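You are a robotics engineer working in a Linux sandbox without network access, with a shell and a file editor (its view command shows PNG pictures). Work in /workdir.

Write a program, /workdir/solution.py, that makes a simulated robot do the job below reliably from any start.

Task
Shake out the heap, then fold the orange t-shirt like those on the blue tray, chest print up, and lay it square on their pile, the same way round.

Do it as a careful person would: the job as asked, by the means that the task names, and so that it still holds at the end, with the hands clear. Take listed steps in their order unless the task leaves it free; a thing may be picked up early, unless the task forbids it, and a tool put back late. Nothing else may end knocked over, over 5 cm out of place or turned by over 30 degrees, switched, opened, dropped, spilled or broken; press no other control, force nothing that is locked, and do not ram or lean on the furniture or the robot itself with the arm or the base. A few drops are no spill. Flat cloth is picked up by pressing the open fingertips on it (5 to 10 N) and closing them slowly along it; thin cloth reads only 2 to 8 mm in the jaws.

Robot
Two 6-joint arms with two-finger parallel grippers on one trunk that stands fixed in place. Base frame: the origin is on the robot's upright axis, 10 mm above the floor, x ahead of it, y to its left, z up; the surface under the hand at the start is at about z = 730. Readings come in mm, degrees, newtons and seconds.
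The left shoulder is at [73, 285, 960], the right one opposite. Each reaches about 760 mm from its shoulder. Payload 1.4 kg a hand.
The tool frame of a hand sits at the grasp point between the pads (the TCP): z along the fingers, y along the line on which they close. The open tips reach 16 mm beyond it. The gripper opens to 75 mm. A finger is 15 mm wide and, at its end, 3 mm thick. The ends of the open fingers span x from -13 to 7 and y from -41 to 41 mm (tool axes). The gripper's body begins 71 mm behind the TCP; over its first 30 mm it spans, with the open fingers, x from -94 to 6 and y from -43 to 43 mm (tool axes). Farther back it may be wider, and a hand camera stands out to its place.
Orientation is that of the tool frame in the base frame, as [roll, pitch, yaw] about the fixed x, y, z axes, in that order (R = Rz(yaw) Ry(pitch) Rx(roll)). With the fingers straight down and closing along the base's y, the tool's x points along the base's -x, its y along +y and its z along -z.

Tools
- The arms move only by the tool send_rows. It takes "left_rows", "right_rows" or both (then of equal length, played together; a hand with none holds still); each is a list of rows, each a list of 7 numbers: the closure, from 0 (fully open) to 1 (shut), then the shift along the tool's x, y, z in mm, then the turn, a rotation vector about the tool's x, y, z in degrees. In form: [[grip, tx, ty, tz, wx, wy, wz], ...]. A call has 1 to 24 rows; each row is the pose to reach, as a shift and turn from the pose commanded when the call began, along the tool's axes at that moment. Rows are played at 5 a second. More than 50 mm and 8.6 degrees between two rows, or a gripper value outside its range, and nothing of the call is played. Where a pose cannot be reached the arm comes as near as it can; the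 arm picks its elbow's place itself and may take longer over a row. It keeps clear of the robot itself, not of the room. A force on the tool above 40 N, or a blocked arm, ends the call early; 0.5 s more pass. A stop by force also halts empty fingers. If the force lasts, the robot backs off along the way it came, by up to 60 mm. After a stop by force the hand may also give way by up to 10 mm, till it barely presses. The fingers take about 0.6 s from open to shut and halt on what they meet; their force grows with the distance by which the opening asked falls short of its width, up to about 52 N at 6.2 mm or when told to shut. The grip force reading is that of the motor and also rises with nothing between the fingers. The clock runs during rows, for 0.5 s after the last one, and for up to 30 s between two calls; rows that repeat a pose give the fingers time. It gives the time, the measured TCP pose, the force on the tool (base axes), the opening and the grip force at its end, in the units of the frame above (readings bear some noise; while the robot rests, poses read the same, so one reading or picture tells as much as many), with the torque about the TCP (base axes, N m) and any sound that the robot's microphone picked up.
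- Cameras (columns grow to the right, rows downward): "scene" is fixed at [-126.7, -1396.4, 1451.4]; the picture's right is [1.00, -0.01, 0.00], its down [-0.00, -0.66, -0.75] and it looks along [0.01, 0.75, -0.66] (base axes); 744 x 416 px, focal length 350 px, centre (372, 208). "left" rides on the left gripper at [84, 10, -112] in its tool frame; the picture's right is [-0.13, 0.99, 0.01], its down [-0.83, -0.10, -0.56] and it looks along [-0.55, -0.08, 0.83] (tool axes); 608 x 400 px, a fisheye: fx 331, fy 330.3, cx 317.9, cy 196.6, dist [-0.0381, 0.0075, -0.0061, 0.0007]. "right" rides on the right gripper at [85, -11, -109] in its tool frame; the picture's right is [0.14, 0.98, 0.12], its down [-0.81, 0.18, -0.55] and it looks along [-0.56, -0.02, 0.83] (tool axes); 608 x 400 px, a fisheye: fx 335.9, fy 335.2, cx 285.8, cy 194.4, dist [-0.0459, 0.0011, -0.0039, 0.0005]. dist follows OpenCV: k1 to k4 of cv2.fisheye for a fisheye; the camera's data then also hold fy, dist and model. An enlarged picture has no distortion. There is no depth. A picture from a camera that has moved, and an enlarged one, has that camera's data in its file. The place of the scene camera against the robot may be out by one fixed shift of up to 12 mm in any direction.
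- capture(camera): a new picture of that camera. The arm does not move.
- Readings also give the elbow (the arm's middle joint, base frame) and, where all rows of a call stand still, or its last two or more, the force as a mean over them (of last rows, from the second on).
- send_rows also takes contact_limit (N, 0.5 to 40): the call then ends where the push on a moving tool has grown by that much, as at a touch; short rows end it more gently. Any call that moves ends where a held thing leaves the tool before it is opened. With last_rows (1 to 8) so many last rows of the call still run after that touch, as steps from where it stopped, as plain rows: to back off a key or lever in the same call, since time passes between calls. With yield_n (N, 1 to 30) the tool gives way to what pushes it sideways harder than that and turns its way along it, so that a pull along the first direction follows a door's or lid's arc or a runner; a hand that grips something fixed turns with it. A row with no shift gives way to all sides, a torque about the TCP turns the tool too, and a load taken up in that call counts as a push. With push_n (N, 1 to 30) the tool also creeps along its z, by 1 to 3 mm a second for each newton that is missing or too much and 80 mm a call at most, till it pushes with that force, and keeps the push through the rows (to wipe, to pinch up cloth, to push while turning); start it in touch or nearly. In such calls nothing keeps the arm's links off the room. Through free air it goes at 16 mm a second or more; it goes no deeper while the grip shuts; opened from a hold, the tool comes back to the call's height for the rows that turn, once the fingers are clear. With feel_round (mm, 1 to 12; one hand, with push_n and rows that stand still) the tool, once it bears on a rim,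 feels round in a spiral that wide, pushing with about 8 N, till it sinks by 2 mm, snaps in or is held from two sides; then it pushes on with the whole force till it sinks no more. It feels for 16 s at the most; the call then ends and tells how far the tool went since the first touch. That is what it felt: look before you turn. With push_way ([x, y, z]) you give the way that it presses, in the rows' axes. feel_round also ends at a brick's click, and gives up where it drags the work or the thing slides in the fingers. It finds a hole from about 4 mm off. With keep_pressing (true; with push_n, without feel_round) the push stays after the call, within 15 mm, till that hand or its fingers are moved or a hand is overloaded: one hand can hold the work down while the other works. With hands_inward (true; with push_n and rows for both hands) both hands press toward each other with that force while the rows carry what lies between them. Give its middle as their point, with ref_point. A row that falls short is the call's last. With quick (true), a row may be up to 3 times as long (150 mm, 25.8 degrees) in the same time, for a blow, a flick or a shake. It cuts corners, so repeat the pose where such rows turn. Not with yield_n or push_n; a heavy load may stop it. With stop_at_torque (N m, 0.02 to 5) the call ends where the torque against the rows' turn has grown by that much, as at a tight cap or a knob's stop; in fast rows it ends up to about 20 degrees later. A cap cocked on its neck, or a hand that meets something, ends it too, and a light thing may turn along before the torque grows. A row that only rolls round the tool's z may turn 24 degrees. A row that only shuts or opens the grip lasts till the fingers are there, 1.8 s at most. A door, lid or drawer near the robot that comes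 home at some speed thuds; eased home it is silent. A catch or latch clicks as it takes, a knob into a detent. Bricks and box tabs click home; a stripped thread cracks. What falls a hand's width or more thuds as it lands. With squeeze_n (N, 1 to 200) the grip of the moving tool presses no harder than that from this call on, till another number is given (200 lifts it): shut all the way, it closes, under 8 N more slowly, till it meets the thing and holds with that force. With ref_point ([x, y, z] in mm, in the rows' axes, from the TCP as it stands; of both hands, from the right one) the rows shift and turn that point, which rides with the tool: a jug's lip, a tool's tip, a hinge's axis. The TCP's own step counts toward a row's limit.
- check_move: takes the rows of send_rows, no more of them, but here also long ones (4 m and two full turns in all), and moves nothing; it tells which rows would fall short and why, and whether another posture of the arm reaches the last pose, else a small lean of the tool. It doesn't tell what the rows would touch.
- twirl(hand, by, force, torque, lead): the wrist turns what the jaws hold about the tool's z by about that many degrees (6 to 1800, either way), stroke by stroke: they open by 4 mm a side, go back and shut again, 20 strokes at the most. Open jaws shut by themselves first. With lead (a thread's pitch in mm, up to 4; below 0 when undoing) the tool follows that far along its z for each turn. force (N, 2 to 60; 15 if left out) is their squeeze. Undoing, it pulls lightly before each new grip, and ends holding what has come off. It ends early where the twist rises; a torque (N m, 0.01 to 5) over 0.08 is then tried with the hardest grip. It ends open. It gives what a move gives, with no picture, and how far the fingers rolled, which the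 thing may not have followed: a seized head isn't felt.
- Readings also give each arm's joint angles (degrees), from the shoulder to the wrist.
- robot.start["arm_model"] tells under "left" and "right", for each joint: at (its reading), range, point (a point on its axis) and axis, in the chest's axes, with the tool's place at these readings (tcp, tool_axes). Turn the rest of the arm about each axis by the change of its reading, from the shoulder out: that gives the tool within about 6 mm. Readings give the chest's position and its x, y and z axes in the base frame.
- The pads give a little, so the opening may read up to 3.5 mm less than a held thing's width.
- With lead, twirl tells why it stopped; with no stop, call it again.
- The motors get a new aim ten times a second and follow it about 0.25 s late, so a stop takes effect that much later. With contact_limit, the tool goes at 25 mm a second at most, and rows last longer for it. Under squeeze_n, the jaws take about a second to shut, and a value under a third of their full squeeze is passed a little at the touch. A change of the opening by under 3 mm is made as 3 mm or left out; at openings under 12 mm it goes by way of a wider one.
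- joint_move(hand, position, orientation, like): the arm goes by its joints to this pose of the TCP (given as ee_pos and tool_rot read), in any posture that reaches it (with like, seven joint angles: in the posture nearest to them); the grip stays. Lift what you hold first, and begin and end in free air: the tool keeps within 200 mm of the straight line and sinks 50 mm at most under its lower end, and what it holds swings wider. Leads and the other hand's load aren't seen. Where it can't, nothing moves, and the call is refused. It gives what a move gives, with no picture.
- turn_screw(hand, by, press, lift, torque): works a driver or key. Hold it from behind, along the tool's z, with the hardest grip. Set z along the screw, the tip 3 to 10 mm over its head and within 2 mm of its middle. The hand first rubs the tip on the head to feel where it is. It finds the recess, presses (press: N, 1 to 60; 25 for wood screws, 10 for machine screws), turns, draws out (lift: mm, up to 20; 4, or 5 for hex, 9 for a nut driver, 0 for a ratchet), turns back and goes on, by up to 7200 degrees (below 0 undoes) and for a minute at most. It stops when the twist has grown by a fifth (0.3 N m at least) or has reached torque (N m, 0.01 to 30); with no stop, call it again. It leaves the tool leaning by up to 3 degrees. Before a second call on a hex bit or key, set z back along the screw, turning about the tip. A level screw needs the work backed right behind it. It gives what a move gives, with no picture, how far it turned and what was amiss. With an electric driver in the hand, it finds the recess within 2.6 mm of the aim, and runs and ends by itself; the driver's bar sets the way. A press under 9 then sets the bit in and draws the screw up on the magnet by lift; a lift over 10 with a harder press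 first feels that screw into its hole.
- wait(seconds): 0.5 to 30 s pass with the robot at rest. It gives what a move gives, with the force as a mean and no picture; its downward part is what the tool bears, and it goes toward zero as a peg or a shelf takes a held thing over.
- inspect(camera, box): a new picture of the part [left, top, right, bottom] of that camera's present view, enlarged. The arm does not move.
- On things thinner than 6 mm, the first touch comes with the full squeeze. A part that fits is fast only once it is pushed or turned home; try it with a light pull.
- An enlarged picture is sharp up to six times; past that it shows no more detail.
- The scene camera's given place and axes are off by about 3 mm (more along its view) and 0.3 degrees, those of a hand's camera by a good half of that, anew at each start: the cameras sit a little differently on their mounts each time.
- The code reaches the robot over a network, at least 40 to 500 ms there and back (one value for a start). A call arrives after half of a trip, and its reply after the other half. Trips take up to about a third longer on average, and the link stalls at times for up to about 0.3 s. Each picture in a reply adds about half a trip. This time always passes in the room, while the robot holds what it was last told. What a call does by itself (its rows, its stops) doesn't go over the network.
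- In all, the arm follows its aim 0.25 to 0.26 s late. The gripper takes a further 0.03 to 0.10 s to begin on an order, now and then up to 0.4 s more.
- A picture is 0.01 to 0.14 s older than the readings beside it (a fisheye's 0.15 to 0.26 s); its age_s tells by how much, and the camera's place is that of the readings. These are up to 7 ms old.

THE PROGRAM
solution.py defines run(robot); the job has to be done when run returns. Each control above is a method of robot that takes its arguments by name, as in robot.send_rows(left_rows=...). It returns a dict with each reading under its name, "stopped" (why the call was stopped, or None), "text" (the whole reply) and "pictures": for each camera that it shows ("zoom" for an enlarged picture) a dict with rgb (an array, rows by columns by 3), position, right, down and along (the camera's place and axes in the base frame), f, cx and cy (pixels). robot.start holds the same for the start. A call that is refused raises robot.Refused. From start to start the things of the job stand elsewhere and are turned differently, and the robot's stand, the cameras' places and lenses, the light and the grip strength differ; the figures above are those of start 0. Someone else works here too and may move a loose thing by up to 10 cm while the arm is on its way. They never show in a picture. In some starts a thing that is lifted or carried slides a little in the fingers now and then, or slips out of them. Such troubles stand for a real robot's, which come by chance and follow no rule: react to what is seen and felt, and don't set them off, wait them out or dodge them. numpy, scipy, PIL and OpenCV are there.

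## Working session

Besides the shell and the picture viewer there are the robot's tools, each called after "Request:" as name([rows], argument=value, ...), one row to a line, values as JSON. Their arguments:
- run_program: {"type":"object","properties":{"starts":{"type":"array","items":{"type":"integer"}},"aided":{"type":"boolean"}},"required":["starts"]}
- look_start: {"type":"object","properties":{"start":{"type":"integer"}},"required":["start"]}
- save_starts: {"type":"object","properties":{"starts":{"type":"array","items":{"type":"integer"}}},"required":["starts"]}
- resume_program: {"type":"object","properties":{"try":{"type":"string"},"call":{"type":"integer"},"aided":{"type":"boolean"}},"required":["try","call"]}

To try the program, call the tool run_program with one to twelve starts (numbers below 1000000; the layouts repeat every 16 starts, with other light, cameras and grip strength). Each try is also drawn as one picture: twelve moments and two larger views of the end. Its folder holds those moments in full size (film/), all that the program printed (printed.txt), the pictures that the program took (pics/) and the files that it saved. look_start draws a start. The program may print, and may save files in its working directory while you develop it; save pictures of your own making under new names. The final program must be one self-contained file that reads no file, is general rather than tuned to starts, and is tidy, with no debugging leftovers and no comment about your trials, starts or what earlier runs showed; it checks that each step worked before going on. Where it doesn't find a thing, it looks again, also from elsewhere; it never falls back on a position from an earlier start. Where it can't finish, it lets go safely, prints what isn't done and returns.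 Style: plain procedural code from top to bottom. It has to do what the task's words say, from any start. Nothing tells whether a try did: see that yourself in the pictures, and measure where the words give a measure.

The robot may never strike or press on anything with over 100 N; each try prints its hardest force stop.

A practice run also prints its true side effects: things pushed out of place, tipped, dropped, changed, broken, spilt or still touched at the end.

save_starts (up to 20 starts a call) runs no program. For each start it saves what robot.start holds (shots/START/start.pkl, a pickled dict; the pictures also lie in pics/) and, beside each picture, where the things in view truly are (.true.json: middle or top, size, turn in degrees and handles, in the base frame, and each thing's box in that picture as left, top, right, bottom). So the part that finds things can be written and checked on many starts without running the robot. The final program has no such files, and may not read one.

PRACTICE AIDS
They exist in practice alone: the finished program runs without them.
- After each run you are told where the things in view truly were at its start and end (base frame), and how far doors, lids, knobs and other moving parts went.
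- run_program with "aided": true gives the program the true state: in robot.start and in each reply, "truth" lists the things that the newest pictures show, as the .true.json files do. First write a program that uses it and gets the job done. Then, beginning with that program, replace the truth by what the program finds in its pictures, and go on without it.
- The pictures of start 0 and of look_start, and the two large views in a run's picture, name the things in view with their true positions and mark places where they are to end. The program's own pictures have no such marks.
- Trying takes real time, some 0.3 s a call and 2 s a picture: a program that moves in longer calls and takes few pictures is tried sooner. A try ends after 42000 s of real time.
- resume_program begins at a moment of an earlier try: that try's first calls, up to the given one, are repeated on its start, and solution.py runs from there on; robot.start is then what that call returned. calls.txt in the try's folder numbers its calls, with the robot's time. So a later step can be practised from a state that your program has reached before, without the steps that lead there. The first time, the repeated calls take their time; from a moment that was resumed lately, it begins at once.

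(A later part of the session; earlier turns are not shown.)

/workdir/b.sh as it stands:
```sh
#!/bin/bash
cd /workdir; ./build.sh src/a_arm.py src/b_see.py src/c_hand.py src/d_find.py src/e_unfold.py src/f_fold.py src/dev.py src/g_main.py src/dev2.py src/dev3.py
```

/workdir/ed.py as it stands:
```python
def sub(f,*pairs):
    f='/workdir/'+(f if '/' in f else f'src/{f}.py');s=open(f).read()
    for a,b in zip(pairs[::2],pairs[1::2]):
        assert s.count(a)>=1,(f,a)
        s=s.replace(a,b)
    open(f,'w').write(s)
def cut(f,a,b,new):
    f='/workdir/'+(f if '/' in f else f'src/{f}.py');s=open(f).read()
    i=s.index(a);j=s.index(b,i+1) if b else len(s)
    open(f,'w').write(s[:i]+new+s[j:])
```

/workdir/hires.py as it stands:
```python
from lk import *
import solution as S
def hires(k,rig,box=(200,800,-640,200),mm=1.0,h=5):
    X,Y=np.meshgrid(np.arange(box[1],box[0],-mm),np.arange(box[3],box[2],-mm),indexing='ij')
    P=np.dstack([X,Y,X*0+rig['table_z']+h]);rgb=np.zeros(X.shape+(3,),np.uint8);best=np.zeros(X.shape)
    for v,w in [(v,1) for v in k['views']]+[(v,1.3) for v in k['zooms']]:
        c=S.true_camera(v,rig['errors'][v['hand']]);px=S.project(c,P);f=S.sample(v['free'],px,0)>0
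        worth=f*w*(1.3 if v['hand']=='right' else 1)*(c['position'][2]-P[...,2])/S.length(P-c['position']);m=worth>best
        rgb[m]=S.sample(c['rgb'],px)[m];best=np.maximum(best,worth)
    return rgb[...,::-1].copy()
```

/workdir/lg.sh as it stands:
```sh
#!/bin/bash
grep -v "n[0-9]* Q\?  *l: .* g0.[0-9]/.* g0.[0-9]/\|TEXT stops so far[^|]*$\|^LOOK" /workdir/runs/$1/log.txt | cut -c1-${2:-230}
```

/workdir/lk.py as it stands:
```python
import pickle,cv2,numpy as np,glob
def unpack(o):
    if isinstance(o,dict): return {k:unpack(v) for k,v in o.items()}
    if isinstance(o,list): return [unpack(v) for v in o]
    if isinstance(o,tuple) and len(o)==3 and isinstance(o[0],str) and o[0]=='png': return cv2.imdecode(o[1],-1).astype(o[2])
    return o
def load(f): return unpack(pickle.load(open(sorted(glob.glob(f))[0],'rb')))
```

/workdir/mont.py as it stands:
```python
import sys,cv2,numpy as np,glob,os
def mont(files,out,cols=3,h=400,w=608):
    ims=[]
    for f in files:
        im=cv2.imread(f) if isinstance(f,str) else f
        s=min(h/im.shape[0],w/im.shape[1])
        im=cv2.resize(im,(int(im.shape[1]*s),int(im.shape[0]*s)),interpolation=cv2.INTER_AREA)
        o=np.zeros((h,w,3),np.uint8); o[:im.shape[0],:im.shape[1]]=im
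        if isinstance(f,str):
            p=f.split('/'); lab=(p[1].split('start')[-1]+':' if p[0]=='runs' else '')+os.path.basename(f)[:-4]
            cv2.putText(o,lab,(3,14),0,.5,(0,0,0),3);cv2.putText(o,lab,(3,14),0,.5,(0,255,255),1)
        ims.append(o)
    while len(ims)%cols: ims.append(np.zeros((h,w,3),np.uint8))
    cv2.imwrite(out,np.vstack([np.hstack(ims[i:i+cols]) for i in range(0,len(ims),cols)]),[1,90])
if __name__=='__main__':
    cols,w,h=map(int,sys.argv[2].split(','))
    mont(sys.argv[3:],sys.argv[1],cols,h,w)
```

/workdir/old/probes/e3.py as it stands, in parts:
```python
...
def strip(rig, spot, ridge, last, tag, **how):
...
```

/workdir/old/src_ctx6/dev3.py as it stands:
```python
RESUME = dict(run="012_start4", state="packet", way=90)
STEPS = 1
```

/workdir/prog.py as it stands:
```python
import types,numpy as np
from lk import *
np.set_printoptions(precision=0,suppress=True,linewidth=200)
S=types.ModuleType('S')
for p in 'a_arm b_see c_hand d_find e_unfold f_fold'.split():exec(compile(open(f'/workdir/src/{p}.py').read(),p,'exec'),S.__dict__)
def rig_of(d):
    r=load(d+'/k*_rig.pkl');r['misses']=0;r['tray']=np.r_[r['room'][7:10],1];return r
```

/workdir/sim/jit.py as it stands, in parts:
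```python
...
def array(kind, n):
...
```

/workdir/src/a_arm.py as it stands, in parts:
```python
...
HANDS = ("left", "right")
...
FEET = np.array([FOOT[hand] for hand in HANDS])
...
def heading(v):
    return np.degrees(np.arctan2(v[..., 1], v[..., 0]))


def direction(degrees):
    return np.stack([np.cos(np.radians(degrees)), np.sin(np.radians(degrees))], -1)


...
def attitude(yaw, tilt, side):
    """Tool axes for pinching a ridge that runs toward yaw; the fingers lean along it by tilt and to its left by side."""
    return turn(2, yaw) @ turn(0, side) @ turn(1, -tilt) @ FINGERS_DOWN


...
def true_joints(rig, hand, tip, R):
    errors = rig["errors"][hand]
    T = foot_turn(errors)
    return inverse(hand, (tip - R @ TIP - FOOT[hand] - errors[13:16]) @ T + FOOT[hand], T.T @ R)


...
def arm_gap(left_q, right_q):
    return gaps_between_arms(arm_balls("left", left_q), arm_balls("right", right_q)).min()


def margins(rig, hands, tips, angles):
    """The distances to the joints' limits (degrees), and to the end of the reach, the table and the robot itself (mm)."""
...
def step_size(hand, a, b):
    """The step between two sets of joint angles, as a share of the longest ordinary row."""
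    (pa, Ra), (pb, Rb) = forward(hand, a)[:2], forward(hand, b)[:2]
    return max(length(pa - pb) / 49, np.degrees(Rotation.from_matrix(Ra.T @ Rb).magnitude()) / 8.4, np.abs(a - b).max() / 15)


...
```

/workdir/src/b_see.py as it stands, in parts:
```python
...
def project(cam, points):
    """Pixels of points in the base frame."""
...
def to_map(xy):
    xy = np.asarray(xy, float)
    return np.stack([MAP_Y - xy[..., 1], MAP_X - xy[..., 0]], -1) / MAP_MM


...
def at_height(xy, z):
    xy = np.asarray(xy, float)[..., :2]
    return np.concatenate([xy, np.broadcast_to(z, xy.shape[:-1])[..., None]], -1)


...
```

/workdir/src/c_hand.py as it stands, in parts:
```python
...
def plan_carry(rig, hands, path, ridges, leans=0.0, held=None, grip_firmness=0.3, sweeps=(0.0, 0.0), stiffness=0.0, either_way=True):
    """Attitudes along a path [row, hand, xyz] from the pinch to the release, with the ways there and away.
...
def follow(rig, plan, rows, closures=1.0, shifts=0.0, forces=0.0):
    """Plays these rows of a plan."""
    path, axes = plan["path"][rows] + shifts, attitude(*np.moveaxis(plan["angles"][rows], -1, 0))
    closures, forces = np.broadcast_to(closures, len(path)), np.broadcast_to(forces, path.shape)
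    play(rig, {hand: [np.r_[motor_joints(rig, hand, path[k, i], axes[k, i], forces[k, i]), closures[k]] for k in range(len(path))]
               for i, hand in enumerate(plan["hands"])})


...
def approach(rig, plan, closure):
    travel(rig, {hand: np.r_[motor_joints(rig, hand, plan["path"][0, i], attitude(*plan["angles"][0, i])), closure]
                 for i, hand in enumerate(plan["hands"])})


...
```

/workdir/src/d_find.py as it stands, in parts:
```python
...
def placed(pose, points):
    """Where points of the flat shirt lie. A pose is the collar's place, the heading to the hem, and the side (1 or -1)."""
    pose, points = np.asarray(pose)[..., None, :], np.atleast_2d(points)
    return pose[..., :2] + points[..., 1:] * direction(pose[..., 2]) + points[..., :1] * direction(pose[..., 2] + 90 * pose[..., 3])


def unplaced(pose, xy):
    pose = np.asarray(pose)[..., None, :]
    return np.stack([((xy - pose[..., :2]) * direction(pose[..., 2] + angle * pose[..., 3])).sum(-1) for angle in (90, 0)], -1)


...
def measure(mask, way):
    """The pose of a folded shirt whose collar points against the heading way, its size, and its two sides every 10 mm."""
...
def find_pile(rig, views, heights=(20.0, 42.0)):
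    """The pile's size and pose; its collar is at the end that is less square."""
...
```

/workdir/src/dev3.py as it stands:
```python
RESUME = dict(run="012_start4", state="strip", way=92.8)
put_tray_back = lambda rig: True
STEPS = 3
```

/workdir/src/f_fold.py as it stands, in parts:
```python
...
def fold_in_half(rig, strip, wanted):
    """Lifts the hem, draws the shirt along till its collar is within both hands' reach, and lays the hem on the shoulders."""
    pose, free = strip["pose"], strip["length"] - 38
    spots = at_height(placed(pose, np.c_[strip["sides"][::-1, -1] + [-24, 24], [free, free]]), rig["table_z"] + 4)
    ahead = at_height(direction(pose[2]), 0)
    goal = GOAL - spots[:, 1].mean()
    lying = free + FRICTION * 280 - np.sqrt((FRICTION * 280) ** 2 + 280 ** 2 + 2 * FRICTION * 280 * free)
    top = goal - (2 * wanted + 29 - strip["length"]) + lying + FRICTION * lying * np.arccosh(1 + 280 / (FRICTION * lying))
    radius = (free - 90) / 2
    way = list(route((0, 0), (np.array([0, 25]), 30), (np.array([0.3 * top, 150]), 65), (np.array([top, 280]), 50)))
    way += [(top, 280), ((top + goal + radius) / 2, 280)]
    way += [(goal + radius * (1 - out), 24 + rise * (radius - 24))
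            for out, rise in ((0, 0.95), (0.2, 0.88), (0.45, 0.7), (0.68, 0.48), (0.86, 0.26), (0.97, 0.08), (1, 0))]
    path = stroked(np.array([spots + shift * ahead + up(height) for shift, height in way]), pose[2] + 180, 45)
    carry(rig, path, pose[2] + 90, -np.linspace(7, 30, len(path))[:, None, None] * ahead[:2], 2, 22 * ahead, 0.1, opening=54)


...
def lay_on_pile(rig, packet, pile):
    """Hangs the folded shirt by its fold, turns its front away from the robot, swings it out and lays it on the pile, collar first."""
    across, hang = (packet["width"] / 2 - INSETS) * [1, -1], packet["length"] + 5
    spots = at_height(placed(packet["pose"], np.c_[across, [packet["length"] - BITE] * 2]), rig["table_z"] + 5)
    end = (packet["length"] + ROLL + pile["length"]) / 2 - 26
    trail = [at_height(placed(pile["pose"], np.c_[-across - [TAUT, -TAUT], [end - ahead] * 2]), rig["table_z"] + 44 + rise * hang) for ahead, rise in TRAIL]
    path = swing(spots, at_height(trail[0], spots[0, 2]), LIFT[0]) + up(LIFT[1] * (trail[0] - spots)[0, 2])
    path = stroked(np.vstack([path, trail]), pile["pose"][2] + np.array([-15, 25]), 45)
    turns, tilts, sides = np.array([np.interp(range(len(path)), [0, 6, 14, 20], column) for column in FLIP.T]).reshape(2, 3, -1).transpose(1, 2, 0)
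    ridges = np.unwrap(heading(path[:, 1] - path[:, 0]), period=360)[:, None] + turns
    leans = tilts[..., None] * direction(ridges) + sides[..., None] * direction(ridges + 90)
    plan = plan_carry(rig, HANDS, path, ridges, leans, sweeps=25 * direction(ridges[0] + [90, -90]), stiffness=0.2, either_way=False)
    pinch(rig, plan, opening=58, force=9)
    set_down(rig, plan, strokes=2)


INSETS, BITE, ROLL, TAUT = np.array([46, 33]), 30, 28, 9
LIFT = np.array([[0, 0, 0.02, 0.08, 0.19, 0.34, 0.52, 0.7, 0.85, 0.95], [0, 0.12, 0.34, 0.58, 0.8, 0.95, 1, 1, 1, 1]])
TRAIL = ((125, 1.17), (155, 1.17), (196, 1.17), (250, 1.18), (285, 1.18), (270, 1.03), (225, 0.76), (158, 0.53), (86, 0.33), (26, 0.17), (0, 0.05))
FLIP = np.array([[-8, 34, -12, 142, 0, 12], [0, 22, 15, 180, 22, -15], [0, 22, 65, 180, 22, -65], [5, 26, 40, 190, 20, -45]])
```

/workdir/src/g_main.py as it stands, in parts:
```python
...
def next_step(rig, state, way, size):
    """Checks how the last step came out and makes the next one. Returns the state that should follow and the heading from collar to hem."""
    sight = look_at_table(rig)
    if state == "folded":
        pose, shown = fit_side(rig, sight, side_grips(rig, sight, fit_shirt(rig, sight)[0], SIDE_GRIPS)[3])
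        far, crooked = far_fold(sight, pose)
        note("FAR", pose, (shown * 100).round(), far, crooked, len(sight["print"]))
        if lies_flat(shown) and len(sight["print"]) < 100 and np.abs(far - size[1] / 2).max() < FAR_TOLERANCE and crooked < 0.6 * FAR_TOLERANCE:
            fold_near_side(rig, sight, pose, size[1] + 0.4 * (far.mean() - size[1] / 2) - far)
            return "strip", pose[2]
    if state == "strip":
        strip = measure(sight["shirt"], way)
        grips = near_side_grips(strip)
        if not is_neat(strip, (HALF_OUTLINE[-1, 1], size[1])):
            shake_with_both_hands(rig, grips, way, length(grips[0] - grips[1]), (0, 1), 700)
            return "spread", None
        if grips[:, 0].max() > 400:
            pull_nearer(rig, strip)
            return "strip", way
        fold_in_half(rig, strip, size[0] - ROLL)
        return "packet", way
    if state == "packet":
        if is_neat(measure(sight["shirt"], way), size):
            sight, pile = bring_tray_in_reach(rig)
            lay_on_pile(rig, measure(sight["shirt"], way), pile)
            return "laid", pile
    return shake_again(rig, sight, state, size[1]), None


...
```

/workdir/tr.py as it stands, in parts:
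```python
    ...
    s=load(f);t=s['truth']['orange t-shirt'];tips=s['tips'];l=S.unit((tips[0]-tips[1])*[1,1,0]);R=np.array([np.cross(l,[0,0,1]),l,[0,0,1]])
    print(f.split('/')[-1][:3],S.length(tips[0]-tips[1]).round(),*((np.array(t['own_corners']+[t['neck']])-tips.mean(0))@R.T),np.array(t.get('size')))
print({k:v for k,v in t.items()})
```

View /workdir/v/m.jpg

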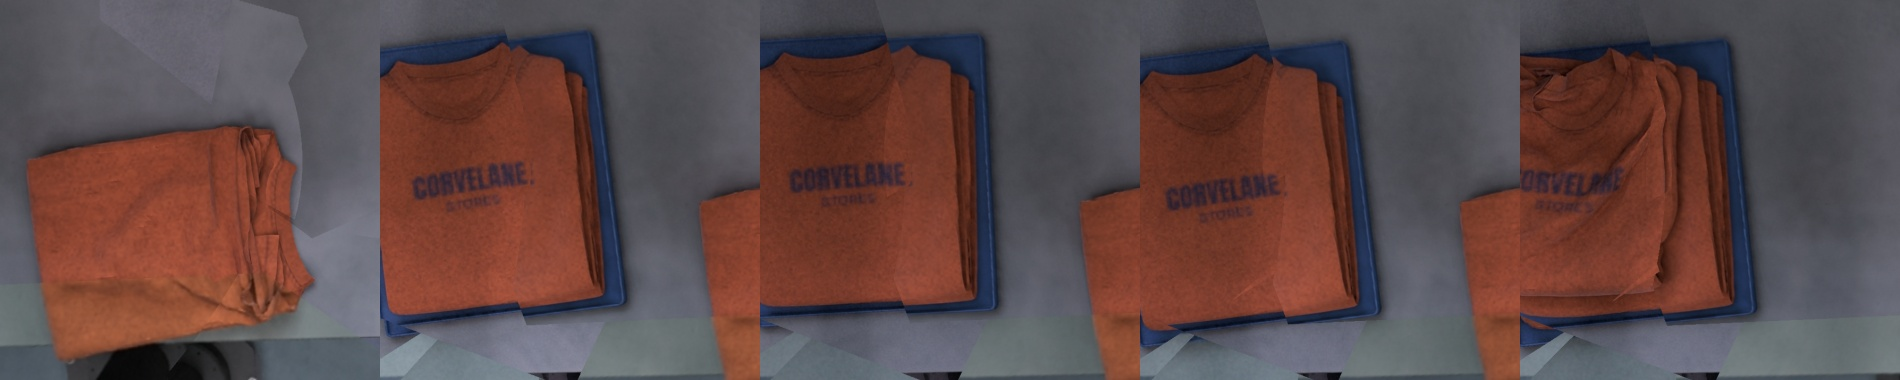

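```bash
cd /workdir && export OMP_NUM_THREADS=1; python - <<'E'
from ed import *
sub('f_fold','np.array([46, 33]), 30, 28, 9','np.array([60, 60]), 30, 27, 7',
'[[-8, 34, -12, 142, 0, 12], [0, 22, 15, 180, 22, -15], [0, 22, 65, 180, 22, -65], [5, 26, 40, 190, 20, -45]]','[[0, 42, -12, -6, 3, -12], [0, 35, 15, 0, -8, 15], [0, 35, 65, 10, -8, 70], [5, 35, 40, 35, 20, 55]]',
'ridges[0] + [90, -90]','ridges[0] + 90','np.array([-15, 25])','np.array([-12, 12])')
open('src/dev3.py','w').write('RESUME = dict(run="012_start4", sight="020_start4/k04", op=lambda rig, sight: lay_on_pile(rig, measure(sight["shirt"], 84), find_pile(rig, sight["views"])))\n')
E
cat > t3.py <<'E'
from prog import *
import pickle,sys
np.set_printoptions(linewidth=250)
def pinch(rig,p,**k):
    global P;P=p
S.pinch=pinch;S.set_down=lambda *a,**k:0
rig=rig_of('runs/020_start4')
pk=dict(pose=np.r_[395,-405,81,1],length=328,width=266)
for x,y,yaw in [(507,233,-11),(470,330,-15),(470,220,10),(540,250,-15),(540,116,10),(580,180,-15),(580,90,0),(480,170,15),(480,200,30)]:
        pile=dict(pose=np.r_[S.placed([x,y,yaw,1],[0,171])[0],180+yaw,1],length=342)
        try:S.lay_on_pile(rig,pk,pile)
        except S.Trouble:print('no');continue
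        a=P['angles'];p=P['path'];m=S.margins(rig,S.HANDS,p,a)
        q=[S.true_joints(rig,h,p[:,i],S.attitude(*a[:,i].T)) for i,h in enumerate(S.HANDS)]
        print(np.array([x,y,yaw]),np.array([m[:,:80].min(),5*m[:,80:].min()]),a[4].ravel(),a[10].ravel(),a[18].ravel(),a[24].ravel(),[k for k in range(4,25) if S.arm_gap(q[0][k+1],q[1][k])<8 or max(S.step_size(h,*q[i][k:k+2]) for i,h in enumerate(S.HANDS))>2.95])
        if x==507 and sys.argv[1:]:
            for k in range(len(p)):print(k,p[k].ravel(),a[k].ravel(),q[0][k],q[1][k],m[k].min().round(),m[k].argmin())
E
python t3.py 1
```

```text
[507 233 -11] [ 6. 17.] [ -1.  45. -12.  -6.   5. -12.] [-50.  38.  16. -51.  -3.  47.] [-93.  37.  58. -80.  -6.  77.] [-83.  32.  35. -52.  15.  56.] [4, 5]
0 [ 370.  -70.  906.  513. -101.  906.] [ -7.  63. -14. -11.  15.  -3.] [-63.  17. 122. -12.  42. -43.] [ 25.  54.  39.  77. -11.  35.] 8.0 82
1 [372. -73. 846. 518. -99. 846.] [ -7.  62. -14. -12.  12.  -6.] [-63.  26. 124. -21.  42. -44.] [ 25.  61.  40.  73. -12.  36.] 8.0 82
2 [373. -75. 791. 520. -98. 791.] [ -6.  59. -13. -12.  11.  -8.] [-62.  35. 123. -26.  40. -45.] [ 26.  68.  39.  70. -13.  37.] 7.0 82
3 [373. -75. 756. 520. -98. 756.] [ -6.  53. -12. -12.  12. -12.] [-60.  40. 120. -23.  35. -46.] [ 27.  73.  36.  69. -17.  38.] 5.0 82
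4 [ 370.  -99.  736.  514. -122.  736.] [ -1.  45. -12.  -6.   5. -12.] [-61.  46. 107.  -7.  31. -54.] [ 24.  77.  35.  70. -13.  29.] 3.0 82
5 [ 370.  -99.  787.  514. -122.  787.] [ -3.  46. -12.  -6.   2.   2.] [-61.  38. 107.  -1.  31. -52.] [19. 65. 45. 67.  1. 25.] 7.0 82
6 [ 371.  -90.  881.  514. -117.  881.] [ -7.  44. -10.  -9.   3.  14.] [-59.  26. 101.  17.  28. -47.] [15. 54. 47. 71. 12. 26.] 8.0 95
7 [ 374.  -62.  984.  515. -103.  984.] [-12.  42.  -4. -16.   3.  26.] [-56.  19.  84.  42.  25. -38.] [13. 48. 37. 79. 21. 33.] 8.0 40
8 [ 383.  -11. 1079.  516.  -78. 1079.] [-22.  40.   3. -27.   3.  38.] [-51.  17.  65.  63.  20. -22.] [13. 40. 35. 77. 26. 48.] 7.0 40
9 [ 397.   57. 1143.  513.  -41. 1143.] [-35.  39.   9. -39.   1.  46.] [-42.  15.  51.  75.  11.   0.] [18. 34. 34. 71. 23. 66.] 6.0 40
10 [ 420.  135. 1164.  504.    7. 1164.] [-50.  38.  16. -51.  -3.  47.] [-27.  10.  54.  77.  -2.  27.] [25. 32. 35. 68. 13. 81.] 7.0 40
11 [ 447.  208. 1164.  491.   59. 1164.] [-65.  38.  22. -63.  -6.  48.] [-11.   7.  59.  76. -19.  55.] [35. 31. 37. 64.  0. 96.] 9.0 40
12 [ 471.  265. 1164.  479.  107. 1164.] [-77.  37.  29. -72.  -7.  51.] [  3.  10.  57.  79. -32.  80.] [ 44.  32.  39.  60. -13. 107.] 10.0 40
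13 [ 488.  300. 1164.  470.  141. 1164.] [-86.  37.  36. -77.  -8.  56.] [ 11.  12.  56.  81. -41.  97.] [ 50.  32.  43.  53. -21. 112.] 7.0 51
14 [ 496.  317. 1164.  466.  160. 1164.] [-90.  37.  42. -79.  -9.  61.] [ 15.  13.  58.  80. -46. 107.] [ 53.  30.  52.  42. -28. 112.] 7.0 51
15 [ 526.  311. 1164.  495.  154. 1164.] [-92.  37.  46. -82.  -8.  64.] [ 14.  15.  59.  72. -47. 107.] [ 51.  33.  49.  39. -30. 111.] 8.0 51
16 [ 566.  303. 1164.  535.  146. 1164.] [-93.  37.  51. -83.  -7.  67.] [ 13.  19.  56.  64. -48. 105.] [ 48.  38.  44.  37. -31. 108.] 10.0 51
17 [ 619.  293. 1168.  588.  136. 1168.] [-93.  37.  55. -82.  -6.  72.] [ 10.  29.  45.  59. -48. 102.] [ 43.  43.  39.  29. -27. 102.] 11.0 40
18 [ 653.  286. 1168.  623.  129. 1168.] [-93.  37.  58. -80.  -6.  77.] [  8.  36.  38.  56. -46.  99.] [ 40.  47.  37.  21. -24.  98.] 9.0 40
19 [ 639.  289. 1118.  608.  132. 1118.] [-93.  37.  56. -78.  -1.  72.] [  9.  26.  64.  41. -47. 100.] [ 42.  43.  51.  18. -26. 100.] 16.0 82
20 [ 594.  298. 1028.  564.  140. 1028.] [-92.  37.  54. -74.   3.  68.] [ 11.  16.  96.  23. -47. 101.] [ 46.  37.  76.   3. -30. 103.] 15.0 82
21 [529. 310. 951. 498. 153. 951.] [-91.  37.  50. -69.   8.  65.] [ 14.   9. 119.  12. -47. 104.] [ 53.  36.  94.  -8. -36. 106.] 12.0 11
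22 [458. 324. 885. 427. 167. 885.] [-88.  36.  46. -63.  11.  63.] [ 19.   4. 139.   4. -46. 107.] [ 60.  38. 105. -17. -40. 110.] 9.0 51
23 [399. 335. 831. 369. 178. 831.] [-85.  33.  41. -57.  13.  61.] [ 22.   2. 152.  -3. -43. 108.] [ 67.  41. 111. -23. -41. 111.] 7.0 51
24 [374. 340. 791. 343. 183. 791.] [-83.  32.  35. -52.  15.  56.] [ 24.   8. 156.  -7. -40. 109.] [ 69.  45. 111. -22. -38. 112.] 7.0 51
25 [353. 349. 791. 321. 183. 791.] [-82.  30.  31. -50.  12.  51.] [ 25.   4. 156.   1. -38. 109.] [ 69.  42. 111. -15. -33. 112.] 7.0 51
26 [332. 358. 795. 298. 183. 795.] [-81.  28.  28. -49.   7.  45.] [ 27.  -2. 157.   8. -35. 109.] [ 69.  38. 111.  -8. -25. 112.] 7.0 58
27 [332. 358. 815. 298. 183. 815.] [-81.  25.  29. -49.   6.  50.] [ 25.  -9. 157.  12. -32. 108.] [ 69.  35. 116. -15. -26. 110.] 8.0 8
28 [332. 358. 850. 298. 183. 850.] [-82.  24.  32. -49.   5.  52.] [ 25. -19. 155.  20. -31. 107.] [ 69.  30. 117. -14. -27. 109.] 9.0 51
29 [341. 360. 905. 296. 179. 905.] [-83.  23.  35. -50.   5.  54.] [ 24. -26. 147.  33. -31. 106.] [ 69.  22. 116.  -6. -27. 109.] 9.0 51
30 [357. 363. 965. 292. 171. 965.] [-83.  23.  36. -50.   5.  54.] [ 23. -25. 133.  44. -31. 106.] [ 69.  14. 112.   6. -28. 109.] 9.0 51
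[470 330 -15] [ 3. 11.] [  3.  40. -12.   1.   4. -12.] [-48.  34.  18. -47.  -4.  50.] [-92.  32.  58. -77.  -8.  84.] [-73.  21.  40. -47.   5.  44.] [4, 5, 24]
[470 220  10] [ 6. 18.] [-12.  46. -12. -16.   7. -12.] [-49.  40.  14. -49.  -2.  46.] [-82.  39.  54. -70.  -3.  80.] [-82.  41.  18. -48.  20.  46.] [4, 5]
[540 250 -15] [ 6. 16.] [  2.  44. -12.  -6.   6. -12.] [-49.  37.  17. -53.  -3.  49.] [-93.  35.  64. -83.  -7.  85.] [-83.  31.  42. -57.  16.  66.] [4, 5]
[540 116  10] [ 7. 19.] [ -8.  46. -12. -18.   8. -12.] [-46.  41.  13. -51.  -1.  49.] [-79.  39.  54. -72.  -2.  80.] [-75.  36.  28. -49.  23.  58.] [4, 5]
[580 180 -15] [ 6. 17.] [ -3.  45. -12.  -9.   6. -12.] [-53.  39.  17. -56.  -3.  49.] [-96.  36.  71. -87.  -5.  82.] [-92.  36.  44. -62.  18.  67.] [4, 5]
[580  90   0] [ 6. 19.] [ -8.  46. -12. -18.   7. -12.] [-51.  42.  16. -56.  -1.  48.] [-88.  39.  65. -81.  -3.  80.] [-85.  39.  39. -59.  22.  58.] [4, 5]
[480 170  15] [ 6. 19.] [-10.  45. -12. -19.   8. -12.] [-44.  39.  12. -49.  -2.  46.] [-75.  38.  53. -68.  -2.  77.] [-73.  33.  12. -46.  22.  51.] [4, 5]
[480 200  30] [ 6. 19.] [ -8.  44. -12. -20.   8. -12.] [-35.  39.  12. -43.  -1.  51.] [-59.  37.  54. -57.   2.  96.] [-53.  26.  21. -31.  23.  58.] [4, 5]
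```

```bash
cd /workdir && ./b.sh
```

```text
(no output)
```

Request:
resume_program(try="020_start4", call=570, aided=true)

```text
start 4: the program ran to its end; ended at 622 s after 30 calls; force stops 0; side effects: shirt tray was pushed out of place; picture: runs/024_start4/film.png
truly, at the start (base frame, mm): orange t-shirt middle [501.0, -322.0, 776.0], its own corners (two of the hem, then the upper outer ends) [[457.0, -378.0, 735.0], [474.0, -330.0, 735.0], [590.0, -371.0, 740.0], [442.0, -411.0, 735.0]], the middle of its top edge [418.0, -236.0, 737.0], 13% lying open
truly, at the end (base frame, mm): orange t-shirt middle [487.0, 252.0, 788.0], its own corners (two of the hem, then the upper outer ends) [[637.0, 292.0, 781.0], [606.0, 170.0, 784.0], [567.0, 285.0, 795.0], [573.0, 198.0, 784.0]], the middle of its top edge [677.0, 219.0, 776.0], 28% lying open; folded orange t-shirt middle [510.0, 241.0, 765.0]
```

```bash
cd /workdir && export OMP_NUM_THREADS=1; ./lg.sh 024_start4 | cut -c1-210 | grep -v TRAY; cat > fin.py <<'E'
"""fin.py RUN_startN ...: the last look on the pile from above and from the side"""
import sys
from hires import *
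cols=[]
for d in sys.argv[1:]:
    d,*n=d.split(':');rig=load(f'runs/{d}/k00_rig.pkl');k=load(f'runs/{d}/k{int(n[0]):02d}_look.pkl' if n else sorted(glob.glob(f'runs/{d}/k*_look.pkl'))[-1])
    x,y=k['tray'][:2].round();top=cv2.resize(hires(k,rig,(x-225,x+225,y-210,y+210),.6,58),(476,510),interpolation=cv2.INTER_AREA)
    c=k['side'];u,v=S.project(c,np.array([x+30,y,780.])).astype(int)
    cv2.putText(top,d,(3,14),0,.5,(0,255,255),1)
    cols.append(np.vstack([top,cv2.resize(c['rgb'][max(v-50,0):v+50,max(u-110,0):u+110,::-1],(476,216),interpolation=cv2.INTER_CUBIC)]))
    T=k['truth']
    if T:
        t=T['orange t-shirt'];p=max((v for n,v in T.items() if n.startswith('folded')),key=lambda v:v['top_z']);pose=np.r_[p['centre'][:2],k['tray'][2],1]
        f=lambda a:np.round(S.unplaced(pose,np.array(a)[...,:2])).astype(int).tolist()
        print(d,'(left,ahead) corners',f(t['corners']),'hem,sleeves',f(t['own_corners']),'neck',f(t['neck']),'thick',t['top_z']-p['top_z'],t['lies_open'],'pile',f(p['corners']))
cv2.imwrite('v/m.jpg',np.hstack(cols))
E
python fin.py 022_start4 023_start4 024_start4
```

```text
PLAN lay_on_pile 31 4.0 4 82 [ 357.7 -117.2  735.6  500.8 -129.2  735.6] [  2.7  43.6 -12.1  -2.3   2.4 -11.8] [319.6 364.7 795.9 285.3 191.7 795.9] [-80.1  26.1  25.6 -47.9   6.6  45. ]
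[597.1 +5.7 w3/5] send_rows n10 Q  l: [337.  -87.8 927.6] F[-0.6  2.3  0.7] g58.3/0.2 r: [ 501.5 -102.7  925.1] F[2.  1.6 0. ] g58.3/0.0
[600.5 +3.4 w61/66] send_rows n13 Q  l: [ 351.5 -121.6  763.9] F[-0.3  2.   9.3] g6.2/39.0 r: [ 511.1 -116.6  755.8] F[1.7 2.5 8.9] g6.8/42.0
[605.5 +5.0 w139/205] send_rows n22 Q  l: [350.5 347.8 811.6] F[-1.9 -2.7  0.5] g5.3/34.8 r: [321.8 196.9 827.5] F[ 1.2 -2.4  1. ] g6.5/39.8
SNAP 1 lay_on_pile [359.7 336.4 794.3 335.6 199.6 806.6]
[608.6 +3.1 w52/274] send_rows n9 Q  l: [335.7 377.6 986.4] F[ 0.8  2.  -0.8] g36.3/0.1 r: [267.8 171.8 986.5] F[ 0.3 -0.3 -1.8] g36.3/0.1
022_start4 (left,ahead) corners [[-141, 143], [135, 150], [121, -193], [-126, -178]] hem,sleeves [[47, 107], [-66, 108], [55, 46], [-36, 50]] neck [[5, 160]] thick 38.0 0.29 pile [[-114, 160], [146, 131], [136, -161], [-139, -180]]
023_start4 (left,ahead) corners [[-152, 150], [156, 138], [126, -178], [-127, -180]] hem,sleeves [[123, 158], [-93, 158], [42, 31], [-4, 57]] neck [[20, 136]] thick 40.0 0.28 pile [[-113, 159], [147, 130], [110, -186], [-140, -179]]
024_start4 (left,ahead) corners [[-121, 154], [141, 154], [113, -192], [-129, -170]] hem,sleeves [[75, 115], [-51, 108], [54, 47], [-30, 70]] neck [[11, 168]] thick 43.0 0.28 pile [[-114, 160], [146, 131], [136, -161], [-139, -180]]
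```

View /workdir/v/m.jpg

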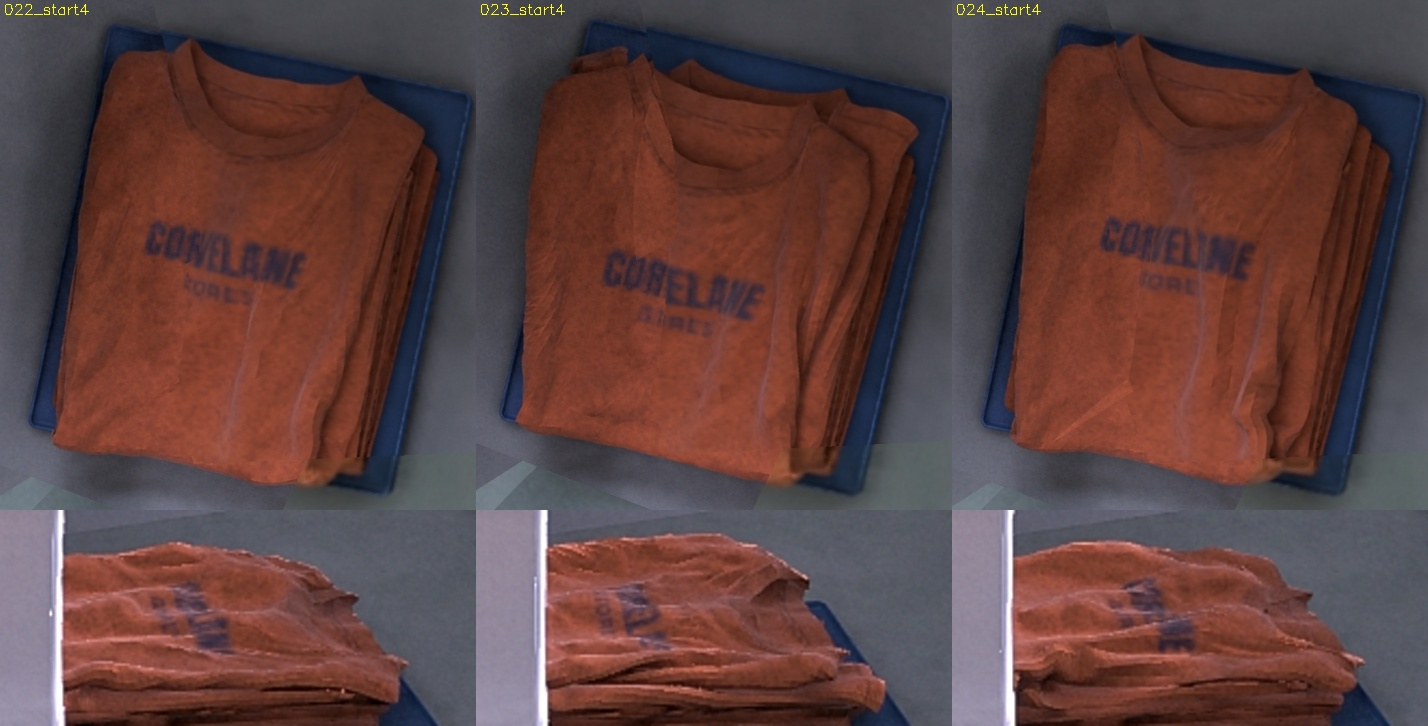

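```bash
cd /workdir && export OMP_NUM_THREADS=1; tail -3 runs/024_start4/calls.txt | cut -c1-150; cat >> src/f_fold.py <<'E'


def smooth(rig, pile):
    """Strokes the shirt on the pile from its middle to both sides, at several places along it."""
    stroke = np.array([[78, 45, 0, 0], [78, 12, 0, 0], [78, -2, 0, 2], [88, -2, 1, 2.5], [100, -2, 2, 2.5], [108, -2, 2, 2], [112, 12, 0, 0], [108, 45, 0, 0]])
    stations = pile["length"] - np.array([215, 125, 35])
    out, height, pull, press = np.tile(stroke, (len(stations), 1)).T
    spots = np.stack(np.broadcast_arrays(np.outer(out, [-1, 1]), np.repeat(stations, len(stroke))[:, None]), -1)
    outward = direction(pile["pose"][2] + np.array([-90, 90]))
    path = at_height(placed(pile["pose"], spots), rig["table_z"] + 44 + height[:, None])
    plan = plan_carry(rig, HANDS, path, heading(path - FEET), -25 * outward, grip_firmness=0.06)
    approach(rig, plan, 1)
    follow(rig, plan, slice(1, None), forces=np.pad(at_height(pull[:, None, None] * outward, -press[:, None]), [(3, 4), (0, 0), (0, 0)]))
E
cat > q.py <<'E'
from prog import *
rig=rig_of('runs/020_start4')
def ap(rig,p,c):
    global P;P=p
S.approach=ap;S.follow=lambda *a,**k:0
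for x,y,yaw in [(507,233,-11),(470,330,-15),(470,220,10),(540,250,-15),(540,116,10),(580,180,-15),(580,90,0)]:
    S.smooth(rig,dict(pose=np.r_[S.placed([x,y,yaw,1],[0,171])[0],180+yaw,1],length=342))
    a=P['angles'];p=P['path'];m=S.margins(rig,S.HANDS,p,a);print(np.array([x,y,yaw]),np.array([m[:,:80].min(),5*m[:,80:].min()]),a[4].ravel(),a[7].ravel(),a[15].ravel(),a[23].ravel())
E
python q.py; echo 'RESUME = dict(run="012_start4", sight="020_start4/k04", op=lambda rig, sight: smooth(rig, find_pile(rig, sight["views"])))' > src/dev3.py; ./b.sh
```

```text
598 621.8 s inspect
599 621.9 s inspect
600 622.0 s inspect
[507 233 -11] [  8. 109.] [  5.   6. -25.  39.  39.  15.] [  5.   6. -24.  40.  37.  14.] [  5.  -1. -23.  49.  28.  12.] [  9.  -5. -23.  56.  25.  10.]
[470 330 -15] [  8. 107.] [ 16.   1. -22.  48.  50.  10.] [ 16.   1. -21.  49.  47.  10.] [ 20.  -6. -20.  57.  40.   8.] [ 26. -11. -19.  64.  36.   6.]
[470 220  10] [ 10. 115.] [  2.   6. -25.  36.  37.  21.] [  2.   5. -25.  38.  36.  21.] [  0.   4. -25.  46.  24.  20.] [ -2.   5. -24.  53.  19.  19.]
[540 250 -15] [  8. 114.] [ 10.  13. -24.  38.  47.  13.] [  9.  13. -24.  39.  44.  13.] [  8.   2. -23.  47.  34.  11.] [ 12.  -5. -22.  55.  29.   9.]
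[540 116  10] [  8. 113.] [-10.  12. -23.  23.  34.  23.] [-10.  11. -23.  25.  33.  24.] [-13.  11. -23.  33.  21.  23.] [-18.  12. -22.  38.  15.  22.]
[580 180 -15] [  8. 113.] [  5.  21. -25.  30.  43.  16.] [  3.  21. -26.  32.  41.  16.] [  0.   9. -25.  40.  30.  14.] [  2.   1. -24.  48.  25.  12.]
[580  90   0] [  8. 115.] [ -7.  22. -24.  20.  36.  22.] [ -8.  21. -24.  22.  34.  23.] [-13.  12. -24.  30.  23.  21.] [-16.   8. -24.  36.  17.  20.]
```

Request:
resume_program(try="024_start4", call=600, aided=true)

```text
start 4: the program ran to its end; ended at 648 s after 26 calls; force stops 0; side effects: shirt tray was pushed out of place; picture: runs/025_start4/film.png
truly, at the start (base frame, mm): orange t-shirt middle [501.0, -322.0, 776.0], its own corners (two of the hem, then the upper outer ends) [[457.0, -378.0, 735.0], [474.0, -330.0, 735.0], [590.0, -371.0, 740.0], [442.0, -411.0, 735.0]], the middle of its top edge [418.0, -236.0, 737.0], 13% lying open
truly, at the end (base frame, mm): orange t-shirt middle [486.0, 252.0, 782.0], its own corners (two of the hem, then the upper outer ends) [[635.0, 293.0, 781.0], [604.0, 168.0, 786.0], [564.0, 291.0, 789.0], [573.0, 198.0, 783.0]], the middle of its top edge [671.0, 220.0, 777.0], 29% lying open; folded orange t-shirt middle [509.0, 241.0, 762.0]
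```

```bash
cd /workdir && export OMP_NUM_THREADS=1; ./lg.sh 025_start4 | cut -c1-210 | grep -v TRAY; python fin.py 024_start4 025_start4
```

```text
PLAN smooth 32 8.0 0 0 [558.9 306.9 819.6 528.7 153.9 819.6] [  5.5   5.3 -24.5  39.6  39.1  14.2] [388.2 371.3 819.6 346.3 159.4 819.6] [ 12.5  -3.3 -22.4  57.7  25.8   9.5]
024_start4 (left,ahead) corners [[-121, 154], [141, 154], [113, -192], [-129, -170]] hem,sleeves [[75, 115], [-51, 108], [54, 47], [-30, 70]] neck [[11, 168]] thick 43.0 0.28 pile [[-114, 160], [146, 131], [136, -161], [-139, -180]]
025_start4 (left,ahead) corners [[-123, 151], [140, 153], [116, -185], [-137, -174]] hem,sleeves [[76, 113], [-53, 107], [60, 44], [-30, 71]] neck [[11, 163]] thick 28.0 0.29 pile [[-114, 161], [147, 132], [138, -162], [-141, -179]]
```

View /workdir/v/m.jpg

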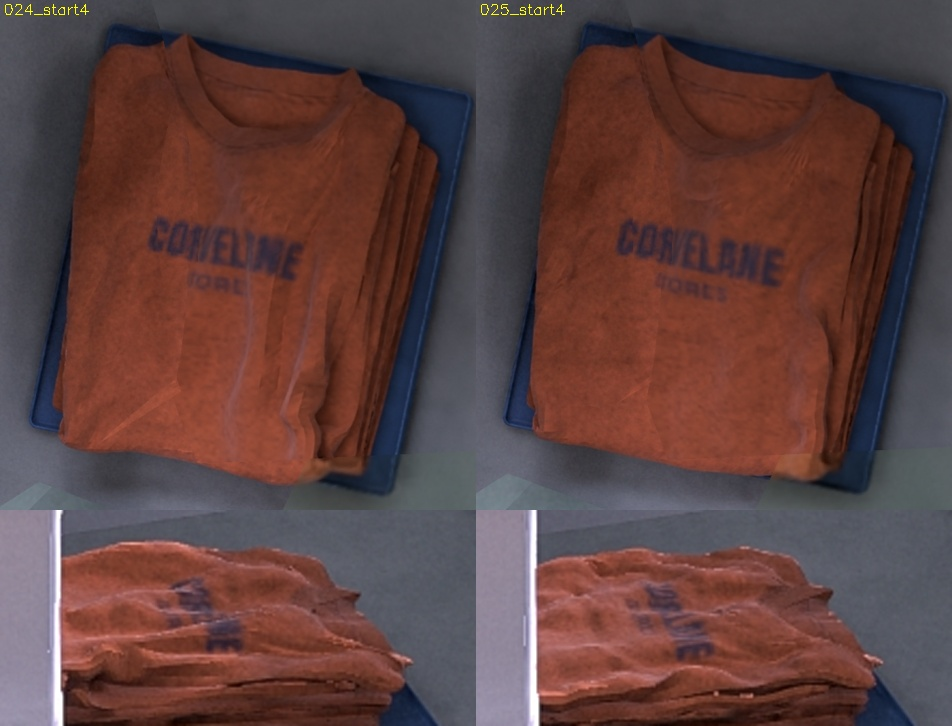

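```bash
cd /workdir && export OMP_NUM_THREADS=1; python - <<'E'
from ed import *
sub('f_fold','end = (packet["length"] + ROLL + pile["length"]) / 2 - 26','end = pile["length"] - 15','INSETS, BITE, ROLL, TAUT = np.array([60, 60]), 30, 27, 7','INSETS, BITE, TAUT = np.array([60, 60]), 30, 7',
'(2 * wanted + 29 - strip["length"])','(2 * wanted - 5 - strip["length"])')
sub('g_main','size[0] - ROLL','size[0]')
E
cat cache.py fits.py; ls runs/014_start*/k*look* | wc -l; ls runs/011_start*/k*look* | wc -l; ls runs/008_start*/k*look* | wc -l; ls runs/013*/k*look* | wc -l; grep -c . runs/014_start*/log.txt; grep -h "FIT\|TROUBLE\|NOPLAN\|^PLAN [^l]\|STATE\|FAR" runs/014_start[123]/log.txt | cut -c1-130 | head -50
```

```text
"""cache.py run: sights of all looks of a real run -> v/sights_RUN.pkl"""
from prog import *
import sys,re
out={}
for d in sorted(glob.glob(f'runs/{sys.argv[1]}_start*')):
    rig=load(d+'/k00_rig.pkl');rig['misses']=0;n=int(d.split('start')[1]);log=open(d+'/log.txt').read()
    for f in sorted(glob.glob(d+'/k*_look.pkl')):
        i=int(re.search(r'/k(\d+)',f)[1]);k=load(f);rig['tray']=k['tray'];S.look=lambda r:k['views']
        try:s=S.look_at_table(rig)
        except S.Trouble:continue
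        del s['views'],s['field'];before=re.findall(r'PLAN (\w+)',log[:log.index(f'LOOK {i}\n')])
        out[n,i]=dict(s,rig=dict(rig),truth=k['truth'].get('orange t-shirt'),before=before[-1] if before else '')
pickle.dump(out,open(f'v/sights_{sys.argv[1]}.pkl','wb'))
"""fits.py part: fit all two-hand lays (half of them per part) -> v/fits_PART.pkl"""
from prog import *
import sys,time
D=pickle.load(open('v/sights_012.pkl','rb'));out={}
for key in [k for k in D if D[k]['before']=='shake_with_both_hands'][int(sys.argv[1])::2]:
    s=D[key];s['field']=S.distance_field(s['shirt']);out[key]=S.fit_shirt(s['rig'],s)
pickle.dump(out,open(f'v/fits_{sys.argv[1]}.pkl','wb'))
0
0
56
0
runs/014_start1/log.txt:15
runs/014_start2/log.txt:10
runs/014_start3/log.txt:7
runs/014_start4/log.txt:17ls: cannot access 'runs/014_start*/k*look*': No such file or directory
ls: cannot access 'runs/011_start*/k*look*': No such file or directory
ls: cannot access 'runs/013*/k*look*': No such file or directory
```

```bash
cd /workdir && export OMP_NUM_THREADS=1; cat > q.py <<'E'
from prog import *
from mont import mont
D=pickle.load(open('v/sights_012.pkl','rb'));F={**pickle.load(open('v/fits_0.pkl','rb')),**pickle.load(open('v/fits_1.pkl','rb'))};ims=[]
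for key,s in D.items():
    if not s['before']:continue
    im=s['rgb'][...,::-1].copy();t=s['truth'];txt=f"{key[0]}:{key[1]} {'1' if 'one' in s['before'] else '2'}"
    if key in F:
        txt+=f' {F[key][1]:.2f}'
    for p,c in zip(t['own_corners']+[t['neck']],[(0,255,255)]*2+[(0,255,0)]*2+[(255,0,255)]):cv2.circle(im,tuple(S.to_map(p).astype(int).tolist()),7,c,-1)
    im=im[150:470,230:690].copy();cv2.putText(im,txt,(3,28),0,1,(0,255,255),2);ims.append(im)
print(len(ims));mont(ims,'v/m.jpg',9,150,215)
E
python q.py
```

```text
84
```

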